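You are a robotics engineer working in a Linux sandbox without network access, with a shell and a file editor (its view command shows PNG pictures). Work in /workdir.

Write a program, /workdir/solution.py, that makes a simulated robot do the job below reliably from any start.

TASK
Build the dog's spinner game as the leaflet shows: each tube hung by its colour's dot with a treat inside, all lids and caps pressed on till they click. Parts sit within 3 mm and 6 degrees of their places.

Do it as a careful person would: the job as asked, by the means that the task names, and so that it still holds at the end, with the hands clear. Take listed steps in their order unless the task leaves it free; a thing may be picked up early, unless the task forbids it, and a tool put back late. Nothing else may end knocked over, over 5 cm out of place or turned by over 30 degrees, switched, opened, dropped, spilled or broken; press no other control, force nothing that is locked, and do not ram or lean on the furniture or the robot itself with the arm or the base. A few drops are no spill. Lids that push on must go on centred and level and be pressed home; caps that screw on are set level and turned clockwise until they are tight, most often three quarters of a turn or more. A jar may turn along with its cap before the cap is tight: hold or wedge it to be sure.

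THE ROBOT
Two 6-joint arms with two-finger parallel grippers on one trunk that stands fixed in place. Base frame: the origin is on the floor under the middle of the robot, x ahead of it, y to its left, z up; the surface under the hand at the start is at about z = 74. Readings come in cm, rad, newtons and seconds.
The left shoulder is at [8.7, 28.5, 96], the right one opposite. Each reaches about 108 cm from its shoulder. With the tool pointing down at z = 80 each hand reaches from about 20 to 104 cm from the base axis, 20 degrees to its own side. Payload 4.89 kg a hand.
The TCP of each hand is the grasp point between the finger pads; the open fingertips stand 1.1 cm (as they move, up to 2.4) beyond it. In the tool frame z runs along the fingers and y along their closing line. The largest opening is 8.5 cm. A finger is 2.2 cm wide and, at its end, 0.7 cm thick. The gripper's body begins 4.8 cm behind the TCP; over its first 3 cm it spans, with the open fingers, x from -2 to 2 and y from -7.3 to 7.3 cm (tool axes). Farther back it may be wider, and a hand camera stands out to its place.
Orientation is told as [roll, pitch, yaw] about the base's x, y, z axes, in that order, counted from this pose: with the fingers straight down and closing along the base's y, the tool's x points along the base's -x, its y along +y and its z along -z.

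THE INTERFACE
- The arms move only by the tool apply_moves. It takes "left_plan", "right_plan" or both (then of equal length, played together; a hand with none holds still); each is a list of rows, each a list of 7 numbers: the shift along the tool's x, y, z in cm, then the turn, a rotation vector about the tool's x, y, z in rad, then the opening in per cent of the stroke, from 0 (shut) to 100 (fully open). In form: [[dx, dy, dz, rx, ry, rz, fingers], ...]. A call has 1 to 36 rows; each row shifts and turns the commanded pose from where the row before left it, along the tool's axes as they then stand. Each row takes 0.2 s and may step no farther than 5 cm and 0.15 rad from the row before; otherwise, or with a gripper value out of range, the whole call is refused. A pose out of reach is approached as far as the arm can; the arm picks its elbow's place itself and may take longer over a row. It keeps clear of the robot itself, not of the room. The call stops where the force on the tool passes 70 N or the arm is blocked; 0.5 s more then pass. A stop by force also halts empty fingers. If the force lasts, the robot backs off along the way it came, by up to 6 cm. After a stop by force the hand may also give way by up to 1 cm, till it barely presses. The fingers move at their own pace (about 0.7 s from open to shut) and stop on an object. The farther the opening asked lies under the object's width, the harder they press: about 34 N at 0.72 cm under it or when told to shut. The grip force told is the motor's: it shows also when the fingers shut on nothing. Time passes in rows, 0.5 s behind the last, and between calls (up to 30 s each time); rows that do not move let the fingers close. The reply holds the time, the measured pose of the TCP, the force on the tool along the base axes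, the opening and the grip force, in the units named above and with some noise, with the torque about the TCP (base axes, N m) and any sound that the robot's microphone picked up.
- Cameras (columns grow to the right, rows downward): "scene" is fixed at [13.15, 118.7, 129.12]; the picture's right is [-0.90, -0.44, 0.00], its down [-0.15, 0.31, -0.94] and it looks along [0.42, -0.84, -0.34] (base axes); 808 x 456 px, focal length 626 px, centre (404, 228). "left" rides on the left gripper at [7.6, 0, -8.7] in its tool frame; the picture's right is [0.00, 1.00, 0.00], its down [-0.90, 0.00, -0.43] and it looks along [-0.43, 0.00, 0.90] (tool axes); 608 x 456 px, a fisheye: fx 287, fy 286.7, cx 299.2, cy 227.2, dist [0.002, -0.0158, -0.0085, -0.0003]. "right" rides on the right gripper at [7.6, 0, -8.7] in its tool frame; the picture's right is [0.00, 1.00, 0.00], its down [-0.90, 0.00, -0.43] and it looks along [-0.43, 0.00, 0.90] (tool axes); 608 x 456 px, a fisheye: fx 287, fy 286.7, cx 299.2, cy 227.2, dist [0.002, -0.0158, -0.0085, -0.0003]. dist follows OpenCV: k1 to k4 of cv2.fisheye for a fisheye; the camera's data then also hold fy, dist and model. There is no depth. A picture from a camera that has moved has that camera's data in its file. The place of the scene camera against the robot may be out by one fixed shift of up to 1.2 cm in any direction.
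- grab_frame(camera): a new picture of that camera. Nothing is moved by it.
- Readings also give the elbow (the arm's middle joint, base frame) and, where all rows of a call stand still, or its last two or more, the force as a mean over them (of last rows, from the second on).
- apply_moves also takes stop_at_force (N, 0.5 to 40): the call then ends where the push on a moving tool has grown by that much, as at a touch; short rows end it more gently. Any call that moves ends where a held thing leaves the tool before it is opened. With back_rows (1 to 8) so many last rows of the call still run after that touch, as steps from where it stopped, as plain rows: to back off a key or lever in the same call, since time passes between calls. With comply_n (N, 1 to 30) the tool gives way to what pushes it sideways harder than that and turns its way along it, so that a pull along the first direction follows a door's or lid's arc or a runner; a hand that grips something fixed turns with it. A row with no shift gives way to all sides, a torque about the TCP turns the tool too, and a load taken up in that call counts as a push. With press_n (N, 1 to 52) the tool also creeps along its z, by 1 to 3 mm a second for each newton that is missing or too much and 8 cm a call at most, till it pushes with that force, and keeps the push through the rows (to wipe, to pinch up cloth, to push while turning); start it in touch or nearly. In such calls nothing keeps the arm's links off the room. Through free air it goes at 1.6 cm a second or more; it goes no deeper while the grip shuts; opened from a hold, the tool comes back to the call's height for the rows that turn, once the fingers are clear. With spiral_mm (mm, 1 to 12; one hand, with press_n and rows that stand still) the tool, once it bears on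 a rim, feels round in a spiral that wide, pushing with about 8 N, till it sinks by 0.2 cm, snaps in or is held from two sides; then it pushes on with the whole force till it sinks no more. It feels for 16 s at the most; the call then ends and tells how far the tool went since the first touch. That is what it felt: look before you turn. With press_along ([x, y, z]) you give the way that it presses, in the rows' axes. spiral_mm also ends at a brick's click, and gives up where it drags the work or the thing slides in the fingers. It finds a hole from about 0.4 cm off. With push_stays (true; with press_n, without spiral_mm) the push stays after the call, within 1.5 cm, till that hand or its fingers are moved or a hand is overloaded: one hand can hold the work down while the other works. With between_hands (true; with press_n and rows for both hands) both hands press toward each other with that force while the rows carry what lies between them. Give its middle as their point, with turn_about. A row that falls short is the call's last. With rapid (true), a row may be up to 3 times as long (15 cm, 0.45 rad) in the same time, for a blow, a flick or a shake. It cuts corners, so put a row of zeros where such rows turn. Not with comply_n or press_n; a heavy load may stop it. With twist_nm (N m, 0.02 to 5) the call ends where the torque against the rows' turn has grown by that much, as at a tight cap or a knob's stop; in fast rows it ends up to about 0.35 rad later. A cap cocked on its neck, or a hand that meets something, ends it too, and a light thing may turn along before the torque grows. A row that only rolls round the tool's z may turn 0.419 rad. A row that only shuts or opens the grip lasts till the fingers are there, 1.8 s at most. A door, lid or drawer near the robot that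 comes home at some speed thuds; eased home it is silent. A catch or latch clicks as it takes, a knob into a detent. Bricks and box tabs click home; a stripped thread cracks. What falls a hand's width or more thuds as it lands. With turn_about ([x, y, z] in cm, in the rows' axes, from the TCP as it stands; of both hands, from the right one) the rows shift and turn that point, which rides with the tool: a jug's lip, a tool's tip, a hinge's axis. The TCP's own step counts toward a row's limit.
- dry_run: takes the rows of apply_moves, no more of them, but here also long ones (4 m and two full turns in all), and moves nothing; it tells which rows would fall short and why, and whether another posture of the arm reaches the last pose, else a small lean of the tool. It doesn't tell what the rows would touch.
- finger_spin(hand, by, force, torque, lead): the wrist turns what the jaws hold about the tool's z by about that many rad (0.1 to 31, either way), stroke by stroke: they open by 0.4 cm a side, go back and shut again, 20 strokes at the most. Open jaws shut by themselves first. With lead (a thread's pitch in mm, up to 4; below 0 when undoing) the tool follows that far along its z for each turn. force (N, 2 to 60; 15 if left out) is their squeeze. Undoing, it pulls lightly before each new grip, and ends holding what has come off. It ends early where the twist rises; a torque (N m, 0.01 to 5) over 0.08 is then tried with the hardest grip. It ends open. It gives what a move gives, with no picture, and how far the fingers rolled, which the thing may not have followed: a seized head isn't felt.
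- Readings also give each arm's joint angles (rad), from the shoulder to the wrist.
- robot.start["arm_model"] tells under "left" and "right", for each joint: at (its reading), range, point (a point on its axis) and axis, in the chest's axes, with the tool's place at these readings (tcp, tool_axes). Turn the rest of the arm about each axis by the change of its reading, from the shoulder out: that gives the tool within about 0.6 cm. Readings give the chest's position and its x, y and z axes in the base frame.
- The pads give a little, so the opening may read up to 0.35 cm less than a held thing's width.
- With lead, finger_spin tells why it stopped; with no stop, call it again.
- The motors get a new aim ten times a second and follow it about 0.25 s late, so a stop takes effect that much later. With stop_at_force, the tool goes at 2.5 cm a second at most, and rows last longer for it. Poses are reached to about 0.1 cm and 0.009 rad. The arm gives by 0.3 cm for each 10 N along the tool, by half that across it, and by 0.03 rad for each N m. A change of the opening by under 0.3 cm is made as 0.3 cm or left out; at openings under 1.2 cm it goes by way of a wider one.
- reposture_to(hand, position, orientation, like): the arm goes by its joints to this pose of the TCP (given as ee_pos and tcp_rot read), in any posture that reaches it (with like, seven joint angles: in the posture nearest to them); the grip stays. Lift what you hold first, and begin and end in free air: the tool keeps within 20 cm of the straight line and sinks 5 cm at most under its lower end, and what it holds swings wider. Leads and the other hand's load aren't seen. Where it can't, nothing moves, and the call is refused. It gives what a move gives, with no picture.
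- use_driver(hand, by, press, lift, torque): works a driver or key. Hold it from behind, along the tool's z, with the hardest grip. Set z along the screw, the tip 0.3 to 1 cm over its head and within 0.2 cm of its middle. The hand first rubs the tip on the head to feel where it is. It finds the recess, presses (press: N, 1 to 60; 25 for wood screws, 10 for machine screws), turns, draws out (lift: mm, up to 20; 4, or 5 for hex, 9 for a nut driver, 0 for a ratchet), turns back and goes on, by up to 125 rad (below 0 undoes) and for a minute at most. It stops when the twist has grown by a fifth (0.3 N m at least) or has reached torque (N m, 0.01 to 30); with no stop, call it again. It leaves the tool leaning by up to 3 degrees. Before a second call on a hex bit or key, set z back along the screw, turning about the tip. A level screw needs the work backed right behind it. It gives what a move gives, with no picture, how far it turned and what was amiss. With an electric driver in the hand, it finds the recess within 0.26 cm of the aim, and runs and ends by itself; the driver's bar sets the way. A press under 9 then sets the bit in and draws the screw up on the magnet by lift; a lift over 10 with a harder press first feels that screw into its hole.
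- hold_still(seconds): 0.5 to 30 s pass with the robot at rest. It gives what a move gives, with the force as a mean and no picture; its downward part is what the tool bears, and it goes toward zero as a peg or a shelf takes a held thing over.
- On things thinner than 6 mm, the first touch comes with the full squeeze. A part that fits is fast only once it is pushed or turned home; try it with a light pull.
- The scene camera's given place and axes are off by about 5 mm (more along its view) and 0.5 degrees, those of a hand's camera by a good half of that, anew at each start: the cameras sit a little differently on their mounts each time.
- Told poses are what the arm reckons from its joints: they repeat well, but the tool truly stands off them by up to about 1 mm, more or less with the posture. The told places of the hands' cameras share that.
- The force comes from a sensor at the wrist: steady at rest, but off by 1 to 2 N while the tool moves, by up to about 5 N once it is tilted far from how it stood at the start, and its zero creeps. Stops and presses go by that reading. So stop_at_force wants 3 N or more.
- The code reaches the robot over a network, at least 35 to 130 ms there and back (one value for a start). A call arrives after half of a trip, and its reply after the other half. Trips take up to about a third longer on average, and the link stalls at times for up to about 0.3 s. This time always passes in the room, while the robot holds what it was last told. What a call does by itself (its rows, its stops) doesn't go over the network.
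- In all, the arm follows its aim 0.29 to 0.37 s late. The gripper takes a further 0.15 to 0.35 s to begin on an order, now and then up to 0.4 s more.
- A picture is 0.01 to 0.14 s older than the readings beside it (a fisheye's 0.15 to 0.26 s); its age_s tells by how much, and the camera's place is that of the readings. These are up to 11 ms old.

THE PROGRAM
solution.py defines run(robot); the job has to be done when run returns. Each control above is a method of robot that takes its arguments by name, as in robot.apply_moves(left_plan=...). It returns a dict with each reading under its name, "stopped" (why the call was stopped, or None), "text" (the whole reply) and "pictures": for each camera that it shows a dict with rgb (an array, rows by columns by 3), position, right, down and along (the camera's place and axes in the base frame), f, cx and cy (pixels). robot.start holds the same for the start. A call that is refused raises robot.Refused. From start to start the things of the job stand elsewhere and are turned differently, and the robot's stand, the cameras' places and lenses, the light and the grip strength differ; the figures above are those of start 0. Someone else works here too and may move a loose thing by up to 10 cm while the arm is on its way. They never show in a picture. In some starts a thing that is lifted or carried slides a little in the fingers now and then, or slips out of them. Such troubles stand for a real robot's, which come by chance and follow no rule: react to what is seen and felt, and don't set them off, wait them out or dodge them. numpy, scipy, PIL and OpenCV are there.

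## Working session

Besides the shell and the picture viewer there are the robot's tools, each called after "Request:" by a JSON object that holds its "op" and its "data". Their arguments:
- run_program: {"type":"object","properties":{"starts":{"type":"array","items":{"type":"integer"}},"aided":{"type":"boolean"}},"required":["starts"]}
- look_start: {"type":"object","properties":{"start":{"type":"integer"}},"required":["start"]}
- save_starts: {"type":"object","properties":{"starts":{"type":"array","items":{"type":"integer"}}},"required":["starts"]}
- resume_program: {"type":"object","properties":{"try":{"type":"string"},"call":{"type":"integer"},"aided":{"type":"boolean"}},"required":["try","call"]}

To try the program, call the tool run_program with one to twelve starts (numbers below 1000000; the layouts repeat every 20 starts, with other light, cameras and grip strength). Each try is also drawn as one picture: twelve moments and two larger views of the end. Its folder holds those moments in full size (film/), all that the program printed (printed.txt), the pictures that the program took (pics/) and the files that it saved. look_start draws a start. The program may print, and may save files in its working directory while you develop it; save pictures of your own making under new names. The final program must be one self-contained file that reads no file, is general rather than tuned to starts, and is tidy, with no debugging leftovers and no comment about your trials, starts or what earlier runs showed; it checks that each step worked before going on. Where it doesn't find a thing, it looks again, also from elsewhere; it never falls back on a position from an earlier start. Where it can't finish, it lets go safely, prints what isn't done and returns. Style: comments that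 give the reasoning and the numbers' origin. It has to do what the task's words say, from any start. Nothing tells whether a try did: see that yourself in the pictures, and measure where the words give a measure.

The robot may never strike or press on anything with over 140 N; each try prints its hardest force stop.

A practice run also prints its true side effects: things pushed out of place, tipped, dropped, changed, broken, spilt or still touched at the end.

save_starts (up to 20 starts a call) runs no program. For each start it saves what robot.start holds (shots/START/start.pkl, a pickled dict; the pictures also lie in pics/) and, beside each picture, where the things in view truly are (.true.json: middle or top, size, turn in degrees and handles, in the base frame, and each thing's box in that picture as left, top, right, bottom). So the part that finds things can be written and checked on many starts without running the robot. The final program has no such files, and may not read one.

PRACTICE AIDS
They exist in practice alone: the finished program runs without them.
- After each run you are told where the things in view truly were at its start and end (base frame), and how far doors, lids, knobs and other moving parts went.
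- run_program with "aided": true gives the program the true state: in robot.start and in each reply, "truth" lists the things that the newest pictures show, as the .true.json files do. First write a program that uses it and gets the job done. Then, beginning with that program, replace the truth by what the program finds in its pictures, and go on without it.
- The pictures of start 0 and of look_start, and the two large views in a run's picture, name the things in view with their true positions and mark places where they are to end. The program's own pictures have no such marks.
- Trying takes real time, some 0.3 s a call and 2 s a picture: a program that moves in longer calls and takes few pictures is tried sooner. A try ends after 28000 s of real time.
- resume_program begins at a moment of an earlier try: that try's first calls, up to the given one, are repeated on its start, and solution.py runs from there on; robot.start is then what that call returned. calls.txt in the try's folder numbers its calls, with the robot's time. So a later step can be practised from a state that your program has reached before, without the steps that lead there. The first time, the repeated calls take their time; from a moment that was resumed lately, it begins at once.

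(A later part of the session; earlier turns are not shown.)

View /workdir/v/m.png

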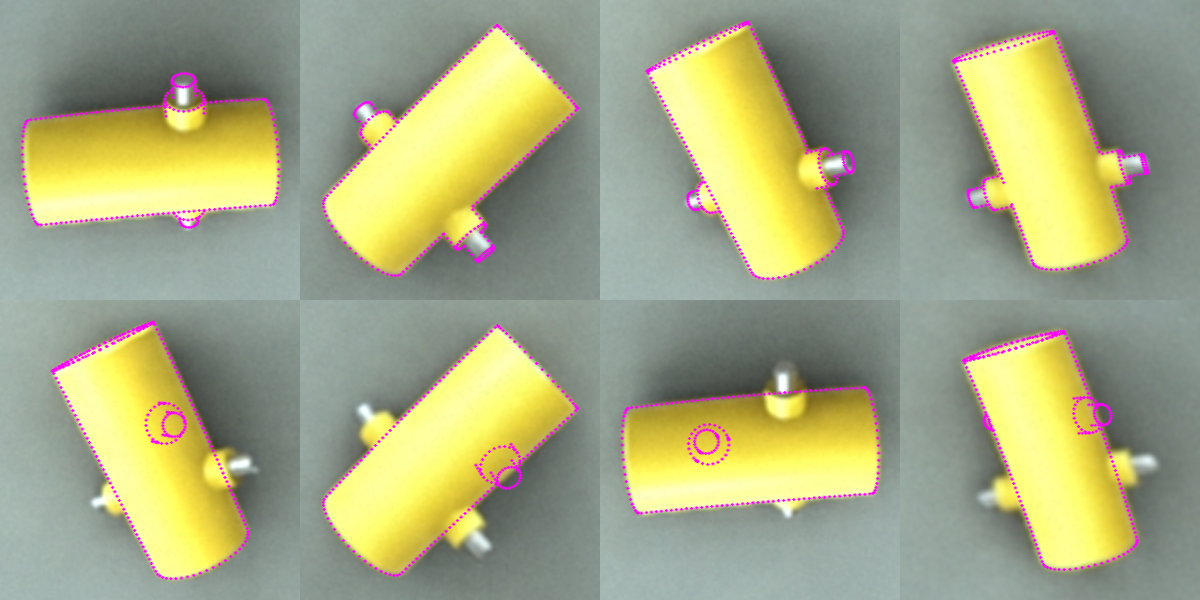

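```bash
cd /workdir && wc -l src/*.py && cat dev/build.py
```

```text
  296 src/a_geometry.py
  184 src/b_vision.py
  292 src/c_finding.py
  211 src/d_arm.py
  125 src/e_plan.py
  179 src/f_scene.py
  184 src/g_planner.py
  433 src/h_job.py
 1904 total
import glob,sys
s=''.join(open(f).read() for f in sorted(glob.glob('/workdir/src/*.py')))
if sys.argv[1:]!=['final']: s+=open('/workdir/dev/debug.py').read()+''.join(open(f).read() for f in sys.argv[1:])
compile(s,'solution.py','exec'); open('/workdir/solution.py','w').write(s); print(s.count('\n'),'lines')
```

```bash
cd /workdir && cat src/a_geometry.py src/b_vision.py
```

```text
"""Builds the dog's spinner game in the leaflet's order: posts, tubes, treats, lids, caps.

Lengths are in cm, forces in N and angles in rad unless a name says otherwise. A pose is a
4 x 4 matrix. Every part is found with the hand cameras by fitting the edges of its model to
the pictures, and is measured anew by the arm that handles it just before it is touched.
"""
import contextlib
import functools
import itertools
from dataclasses import dataclass

import cv2
import numpy as np
from scipy import ndimage
from scipy.spatial import ConvexHull
from scipy.spatial.transform import Rotation

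# ---------------------------------------------------------------------------- poses

DOWN = np.diag([-1.0, 1.0, -1.0])  # the tool's axes at roll = pitch = yaw = 0
UP = np.array([0.0, 0.0, 1.0])
DEG = np.pi / 180


def pose(shift=(0, 0, 0), turn=(0, 0, 0)):
    """The pose with this origin and this rotation vector."""
    T = np.eye(4)
    T[:3, :3] = Rotation.from_rotvec(turn).as_matrix()
    T[:3, 3] = shift
    return T


def level(shift, yaw):
    return pose(shift, (0, 0, yaw))


def tool_pose(at, yaw, lean=0.0):
    """The hand turned by yaw, then leant about its closing line; lean > 0 lowers the camera."""
    T = level(at, yaw) @ pose(turn=(0, -lean, 0))
    T[:3, :3] = T[:3, :3] @ DOWN
    return T


def yaw_and_lean(T):
    """The inverse of tool_pose, for a closing line that is about level."""
    yaw = np.arctan2(-T[0, 1], T[1, 1])
    return yaw, np.arctan2(T[0, 2] * np.cos(yaw) + T[1, 2] * np.sin(yaw), -T[2, 2])


def levelled(T):
    """The nearest pose of the tool whose closing line is level."""
    return tool_pose(T[:3, 3], *yaw_and_lean(T))


def inverse(T):
    return np.linalg.inv(T)


def carry(T, points):
    return np.asarray(points, float) @ T[:3, :3].T + T[:3, 3]


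def raised(T, height):
    return pose((0, 0, height)) @ T


def spun(T, angle, about):
    """The pose turned about the upright through a point."""
    return level(about, angle) @ pose(-np.asarray(about)) @ T


def heading(yaw):
    return np.array([np.cos(yaw), np.sin(yaw), 0])


def yaw_of(direction):
    return np.arctan2(direction[1], direction[0])


def wrap(angle, period=2 * np.pi):
    return (angle + period / 2) % period - period / 2


def unit(v):
    return v / (np.linalg.norm(v, axis=-1, keepdims=True) + 1e-12)


def angle_between(a, b):
    return np.arccos(np.clip(a @ b, -1, 1))


def grid(*axes):
    """All combinations of the axes' values, one in each row."""
    return np.stack(np.meshgrid(*axes, indexing='ij'), -1).reshape(-1, len(axes))


# ---------------------------------------------------------------------------- shapes


def box(x, y, z):
    return grid(x, y, z).astype(float)


def circle(radius, z, count=48):
    a = np.arange(count) * 2 * np.pi / count
    return np.stack([radius * np.cos(a), radius * np.sin(a), z + 0 * a], -1)


def lathe(*profile, count=48):
    """The corners of a round solid from its (radius, z) outline."""
    return np.vstack([circle(radius, z, count) for radius, z in profile])


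def rectangle(half_x, half_y, z):
    return np.array([[-half_x, -half_y, z], [half_x, -half_y, z], [half_x, half_y, z], [-half_x, half_y, z]])


class Solid:
    """A convex body, given by its corners."""

    def __init__(self, corners):
        self.corners = np.asarray(corners, float)
        self.hull = ConvexHull(self.corners)
        self.planes = np.unique(self.hull.equations.round(6), axis=0)

    def distance(self, points):
        """How far points lie outside the farthest face; below 0 inside."""
        return (points @ self.planes[:, :3].T + self.planes[:, 3]).max(-1)

    def hides(self, points, eye, margin):
        """Whether the solid, grown by margin, cuts the line from each point to the eye."""
        start = points @ self.planes[:, :3].T + self.planes[:, 3] - margin
        end = self.planes[:, :3] @ eye + self.planes[:, 3] - margin
        crossing = start / (start - end + 1e-12)
        enters = np.where(start > 0, np.where(end > 0, 1, crossing), 0).max(1)
        leaves = np.where((start <= 0) & (end > 0), crossing, 1).min(1)
        return enters < leaves

    def edges(self):
        """Each edge's two ends and the normals of its two faces."""
        normals = self.hull.equations[:, :3]
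        for face, others in enumerate(self.hull.neighbors):
            for k, other in enumerate(others):
                if other > face and normals[face] @ normals[other] < 0.99999:
                    a, b = self.corners[np.delete(self.hull.simplices[face], k)]
                    yield a, b, normals[face], normals[other]


def along(a, b, spacing):
    count = max(1, round(np.linalg.norm(b - a) / spacing))
    return a + ((np.arange(count) + 0.5) / count)[:, None] * (b - a)


class Shape:
    """A union of solids, with closed outlines (hole rims, dots) that show from above or from below."""

    def __init__(self, solids, above=(), below=(), spacing=0.2):
        self.solids = [Solid(corners) for corners in solids]
        self.corners = np.vstack([solid.corners for solid in self.solids])
        self.low, self.high = self.corners.min(0), self.corners.max(0)
        self.centre = (self.low + self.high) / 2
        self.radius = np.linalg.norm(self.corners - self.centre, axis=1).max()
        rows = []
        for solid in self.solids:
            for a, b, n1, n2 in solid.edges():
                points = along(a, b, spacing)
                for other in self.solids:  # where two solids meet flush, no edge shows
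                    if other is not solid:
                        points = points[other.distance(points) > 0.01]
                rows += [[p, unit(b - a), n1, n2] for p in points]
        for mark, normal in [(mark, UP) for mark in above] + [(mark, -UP) for mark in below]:
            for a, b in zip(mark, np.roll(mark, -1, 0)):
                rows += [[p, unit(b - a), normal, normal] for p in along(a, b, spacing)]
        self.points, self.tangents, self.n1, self.n2 = np.array(rows).transpose(1, 0, 2)
        self.in_hollow = self.solids[0].distance(self.points) < -0.1

    def outline(self, eye):
        """Points and tangents of the lines that show from the eye (in the shape's own axes)."""
        ray = eye - self.points
        front1, front2 = (self.n1 * ray).sum(1) > 0, (self.n2 * ray).sum(1) > 0
        bend = (self.n1 * self.n2).sum(1)
        rounded = (bend > 0.8) & (bend < 1)  # a facet of a round face shows only as a silhouette
        shown = (front1 != front2) | (front1 & ~rounded)
        tangents = np.where(rounded[:, None], unit(np.cross(self.n1 + self.n2, ray)), self.tangents)[shown]
        points = self.points[shown]
        clear = ~self.hides(points, eye, -0.03) | self.in_hollow[shown]
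        return points[clear], tangents[clear]

    def hides(self, points, eye, margin):
        ray = eye - points
        nearest = np.clip(((self.centre - points) * ray).sum(1) / (ray * ray).sum(1), 0, 1)
        near = np.linalg.norm(points + nearest[:, None] * ray - self.centre, axis=1) < self.radius + 0.5
        hidden = np.zeros(len(points), bool)
        if near.any():
            hidden[near] = np.any([solid.hides(points[near], eye, margin) for solid in self.solids], 0)
        return hidden


# The game's parts, measured in close pictures. Each origin is the middle of the underside.
# The board's x runs along its slots; posts, tubes and caps are placed with their x along it.
BOARD_TOP = 2.6
SLOT_FLOOR = 1.0
SLOT_X = (-11.7, -3.9, 3.9, 11.7)
DOT_X = (-7.8, 0.0, 7.8)
DOT_Y = -4.6
POST_TOP = 11.2
FORK_FLOOR = 9.0
TUBE_TOP = 9.2
PIN_Z, PIN_RADIUS = 6.0, 0.4
TREAT_RADIUS = 1.1
SKIRT = 1.0  # how far a lid or a cap reaches down over what it closes
SKIRT_RADIUS = 2.2  # inside a lid, 1 mm clear of the tube
# Tubes and lids look round, but to the jaws they have twelve flats, with a corner on their x axis.
FACET = 30 * DEG


def post_solids():
    """Two prongs of full length, their tips bevelled by 1.5 mm, and the web between them."""
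    outline = [(0.5, 0), (2.0, 0), (2.1, 0.1), (2.1, POST_TOP - 0.15), (1.95, POST_TOP),
               (0.65, POST_TOP), (0.5, POST_TOP - 0.15)]
    prong = np.array([(x, y, z) for x in (-0.9, 0.9) for y, z in outline])
    return [prong, prong * [1, -1, 1], box((-0.9, 0.9), (-0.5, 0.5), (0, FORK_FLOOR))]


def cap_solid():
    """A box of 2.5 x 4.9 x 1.7 with its upper edges rounded by 2 mm."""
    rounding = [rectangle(1.05 + 0.2 * np.cos(a), 2.25 + 0.2 * np.cos(a), 1.5 + 0.2 * np.sin(a))
                for a in np.linspace(0, np.pi / 2, 4)]
    return np.vstack([rectangle(1.25, 2.45, 0)] + rounding)


def tube_solids():
    """The tube, and on either side a hub and a pin."""
    stubs = [lathe((radius, 1.9 * side), (radius, reach * side), count=24)[:, [2, 0, 1]] + [0, 0, PIN_Z]
             for side in (1, -1) for radius, reach in ((0.7, 2.95), (PIN_RADIUS, 3.8))]
    return [lathe((2.1, 0), (2.1, TUBE_TOP))] + stubs


SHAPES = {
    'board': Shape([box((-16, 16), (-7, 7), (0, BOARD_TOP))],
                   [rectangle(0.93, 2.13, BOARD_TOP) + [x, 0, 0] for x in SLOT_X]
                   + [circle(1.19, BOARD_TOP, 20) + [x, DOT_Y, 0] for x in DOT_X], spacing=0.5),
    'post': Shape(post_solids()),
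    'tube': Shape(tube_solids(), [circle(1.8, TUBE_TOP)]),
    'treat': Shape([lathe(*[(TREAT_RADIUS * np.sin(a), TREAT_RADIUS * (1 - np.cos(a)))
                            for a in np.linspace(0.1, np.pi - 0.1, 16)], count=32)]),
    'lid': Shape([lathe((2.45, 0), (2.45, 1.4))], [circle(1.2, 1.4, 36)],
                 [circle(SKIRT_RADIUS, 0), circle(1.2, SKIRT, 36)]),
    'cap': Shape([cap_solid()], below=[rectangle(1.0, 2.2, 0)]),
}


def resting(kind, turn):
    """The pose of a part that is turned so and lies on the plane z = 0, its middle over the origin."""
    shape, T = SHAPES[kind], pose(turn=turn)
    return pose((*-carry(T, shape.centre)[:2], -carry(T, shape.corners)[:, 2].min())) @ T


# How a part can come to rest: as it is laid out, or turned about its x or y by so many degrees.
# The long ones may be propped up on something at any angle. Each may also lie end for end.
PROPPED = (90, 75, 58, 40, 22)
RESTS = {kind: [resting(kind, (x * DEG, y * DEG, 0)) for x, y in [(0, 0)] + turns] for kind, turns in {
    'post': [(0, tilt) for tilt in PROPPED] + [(tilt, 0) for tilt in PROPPED],
    'tube': [(tilt, 0) for tilt in PROPPED],
    'treat': [],
    'lid': [(90, 0)],
    'cap': [(90, 0), (0, 90)],
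}.items()}


def end_for_end(kind, T):
    centre = SHAPES[kind].centre
    return T @ pose(centre, (0, np.pi, 0)) @ pose(-centre)


# ---------------------------------------------------------------------------- the hand

STROKE = 8.53
RELEASE_GAP = 0.55  # between each finger and a part that it has let go
CAMERA = (7.6, 0, -8.7)


def fingertip(opening):
    """How far the fingertips stand beyond the TCP: each swings on a 5.75 cm link as it closes."""
    return 1.1 + np.sqrt(5.75 ** 2 - (3.7 - (STROKE - opening) / 2) ** 2) - 4.4


def hand_solids(opening):
    """The fingers' pads and links and the gripper's body, in the tool's axes."""
    tip, y = fingertip(opening), opening / 2
    pad = np.vstack([box((-1.1, 1.1), (y, y + 0.75), [tip]), box((-1.1, 1.1), (y, y + 1.35), [tip - 3.75])])
    links = np.vstack([box((-1.95, 1.95), (y + 0.1, y + 1.5), [tip - 3.6]),
                       box((-1.4, 1.4), [y + 3.1], [tip - 5.1]),
                       box((-1.95, 1.95), (0.7, max(y + 3.1, 5.5)), [-6.5])])
    body = [box((-2, 2), (-3.75, 3.75), (-5.2, -7)), lathe((3.75, -6.8), (3.75, -14), count=16)]
    return [pad, pad * [1, -1, 1], links, links * [1, -1, 1]] + body


# ---------------------------------------------------------------------------- pictures


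class View:
    """One picture of a hand camera, with where that hand and its fingers stood."""

    def __init__(self, picture, arm):
        self.arm, self.tool = arm, arm.measured()
        # The camera's told place is off by a shift that is fixed in the base frame. The mean of how
        # it stands to the told TCP gives that shift, and then the TCP at the moment of the picture.
        arm.offsets.append(picture['position'] - carry(self.tool, CAMERA))
        position = picture['position'] - np.mean(arm.offsets, 0)
        self.tool[:3, 3] = position - self.tool[:3, :3] @ CAMERA
        self.fingers = [Solid(corners) for corners in hand_solids(arm.opening())]
        self.rgb = np.asarray(picture['rgb'])
        self.focal = np.array([picture['f'], picture['fy']])
        self.centre = np.array([picture['cx'], picture['cy']])
        self.dist = picture['dist']
        axes = np.column_stack([picture['right'], picture['down'], picture['along']])
        self.told = pose(position, Rotation.from_matrix(axes).as_rotvec())

    def camera(self):
        return self.told @ pose(self.arm.mount[:3], self.arm.mount[3:])

    def pixels(self, points):
        """OpenCV's fisheye model, for points in the camera's axes."""
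        r = np.hypot(points[..., 0], points[..., 1]) + 1e-9
        theta = np.arctan2(r, points[..., 2])
        t2, k = np.minimum(theta, 1.3) ** 2, self.dist
        bent = theta * (1 + t2 * (k[0] + t2 * (k[1] + t2 * (k[2] + t2 * k[3]))))
        return points[..., :2] * (bent / r)[..., None] * self.focal + self.centre

    def project(self, points):
        return self.pixels(carry(inverse(self.camera()), points))

    def framed(self, uv):
        """Within the picture and the lens's circle, which is about one focal length in radius."""
        return ((uv[..., 1] > 3) & (uv[..., 1] < self.rgb.shape[0] - 4)
                & (np.linalg.norm((uv - self.centre) / self.focal, axis=-1) < 0.97))

    def shows(self, points, others):
        """Which points (base frame) are in the picture, behind neither a finger nor another part."""
        eye = self.camera()[:3, 3]
        shown = self.framed(self.project(points))
        to_tool = inverse(self.tool)
        for solid in self.fingers:
            shown &= ~solid.hides(carry(to_tool, points), carry(to_tool, eye), 0.05)
        for shape, T in others:
            shown &= ~shape.hides(carry(inverse(T), points), carry(inverse(T), eye), 0.1)
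        return shown

    def colours(self, uv):
        uv = np.asarray(uv, np.float32)
        return cv2.remap(self.rgb.astype(np.float32), uv[..., 0], uv[..., 1], cv2.INTER_CUBIC)


def visible_outline(shape, in_camera, view, others):
    """The pixels of the shape's outline that show, their normals, and their points on the shape."""
    points, tangents = shape.outline(inverse(in_camera)[:3, 3])
    shown = view.shows(carry(view.camera() @ in_camera, points), others)
    points, tangents = points[shown], tangents[shown]
    uv = view.pixels(carry(in_camera, points))
    return uv, unit(view.pixels(carry(in_camera, points + 0.01 * tangents)) - uv)[:, ::-1] * [1, -1], points


STEP = 0.25  # pixels between the samples across an edge


def edge_strength(view, uv, normals, reach):
    """The change of colour per pixel along each normal, every STEP from -reach to reach."""
    across = np.arange(-reach - 3, reach + 3 + STEP / 2, STEP)
    tangents = normals[:, ::-1] * [1, -1]
    line = uv[:, None] + across[:, None] * normals[:, None]
    colours = np.mean([view.colours(line + k * tangents[:, None]) for k in (-1, 0, 1)], 0)
    slope = ndimage.gaussian_filter1d(colours, 0.7 / STEP, axis=1, order=1) / STEP
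    trim = round(3 / STEP)
    return np.linalg.norm(slope, axis=-1)[:, trim:-trim]


EDGE_FLOOR = 4.0  # grey levels per pixel; the cameras' grain stays below this


def nearest_edges(strength, expected, window):
    """For each profile, the offset (pixels) of its best peak near the expected one, or NaN."""
    offsets = (np.arange(strength.shape[1]) - (strength.shape[1] - 1) / 2)[1:-1] * STEP
    left, mid, right = strength[:, :-2], strength[:, 1:-1], strength[:, 2:]
    miss = (offsets - expected[:, None]) / window
    peaks = (mid > left) & (mid >= right) & (mid > EDGE_FLOOR) & (abs(miss) < 1)
    best = (peaks * np.sqrt(mid) * np.exp(-miss ** 2)).argmax(1)
    rows = np.arange(len(best))
    a, b, c = left[rows, best], mid[rows, best], right[rows, best]
    return np.where(peaks[rows, best], offsets[best] + STEP * (a - c) / (2 * (a - 2 * b + c) - 1e-9), np.nan)


def best_offset(strength, slopes, spread):
    """The change of parameters within +-spread that lays the most model points on edges.

    Trying the whole range keeps the fit from settling on a nearby parallel edge or a shadow.
    """
    score = ndimage.gaussian_filter1d(strength / (strength + 4 * EDGE_FLOOR), 0.6 / STEP, axis=1)
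    rows, last = np.arange(len(score))[:, None], score.shape[1] - 1
    random = np.random.default_rng(0)
    leaders = np.zeros((1, len(spread)))
    for scale in (1, 0.3, 0.1):
        tries = leaders[random.integers(len(leaders), size=1500)]
        tries = np.vstack([leaders, tries + random.uniform(-scale, scale, tries.shape) * spread])
        index = np.clip(np.rint(slopes @ tries.T / STEP + last / 2), 0, last).astype(int)
        leaders = tries[np.argsort(-score[rows, index].mean(0))[:8]]
    return leaders[0]


def align(shape, views, placed, spread, others=(), stiff=1.0):
    """Fits parameters so that the shape's outline lies on the edges in the views.

    placed(parameters, view) gives the shape's pose in the view's camera axes. The parameters
    start at 0 and are sought within about +-spread. Gives them, and the share of the visible
    outline that lies on an edge in each view (NaN where too little of it shows).
    """
    spread = np.asarray(spread, float)
    d = np.zeros(len(spread))
    for search, window in ((1, 2.0), (0.3, 1.5), (0, 1.2)):
        strengths, slopes = [], []
        for view in views:
            uv, normals, points = visible_outline(shape, placed(d, view), view, others)
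            slopes.append(np.column_stack([
                ((view.pixels(carry(placed(d + 1e-4 * e, view), points)) - uv) * normals).sum(1) / 1e-4
                for e in np.eye(len(d))]))
            strengths.append((view, uv, normals))
        counts = [len(s) for s in slopes]
        slopes = np.vstack(slopes)
        if len(slopes) < 12:
            return d, np.full(len(views), np.nan)
        reach = int(min(40, search * np.linalg.norm(slopes * spread, axis=1).max())) + 3
        strength = np.vstack([edge_strength(view, uv, normals, reach) for view, uv, normals in strengths if len(uv)])
        few = slice(None, None, 1 + len(slopes) // 500)
        change = best_offset(strength[few], slopes[few], search * spread) if search else 0 * d
        found = nearest_edges(strength, slopes @ change, window)
        J, r = slopes[np.isfinite(found)], found[np.isfinite(found)]
        # Neighbouring points err alike, so each counts as if it were good to only 2 pixels.
        prior = np.diag((2.0 * stiff / spread) ** 2)
        for _ in range(6):
            weight = 1 / (1 + ((r - J @ change) / (window / 3)) ** 2)
            change = np.linalg.solve(J.T * weight @ J + prior, J.T * weight @ r - prior @ d)
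        d = d + change
    on_edge = np.split(abs(found - slopes @ change) < 0.8, np.cumsum(counts)[:-1])
    return d, np.array([hits.mean() if len(hits) >= 12 else np.nan for hits in on_edge])


def fit(shape, T, views, spread, others=(), about=None, stiff=1.0):
    """The pose near T that fits the views, and the mean share of its outline that was found.

    spread is how far it may be off: three shifts and three turns in the axes of the pose
    `about` (the shape's own if left out); 0 holds that one fixed.
    """
    about = T if about is None else about
    free = np.flatnonzero(spread)
    rest = inverse(about) @ T

    def moved(d):
        change = np.zeros(6)
        change[free] = d
        return about @ pose(change[:3], change[3:]) @ rest

    to_camera = {view: inverse(view.camera()) for view in views}
    d, support = align(shape, views, lambda d, view: to_camera[view] @ moved(d), np.array(spread)[free], others, stiff)
    return moved(d), np.nanmean(support) if np.isfinite(support).any() else np.nan


def calibrate(arm, views, T, others):
    """Finds how the arm's camera sits on its mount from views of the board; gives the board's pose."""
    def moved(d):
        return T @ level(d[:3], d[3])

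    def placed(d, view):
        mount = arm.mount + d[4:]
        return inverse(view.told @ pose(mount[:3], mount[3:])) @ moved(d)

    # The cameras' told places are off by about 3 mm (more along the view) and 0.3 degrees.
    spread = [0.3, 0.3, 0.15, 0.015, 0.3, 0.3, 0.8, 0.008, 0.008, 0.008]
    d, support = align(SHAPES['board'], views, placed, spread, others)
    arm.mount = arm.mount + d[4:]
    return moved(d), np.nanmean(support)
```

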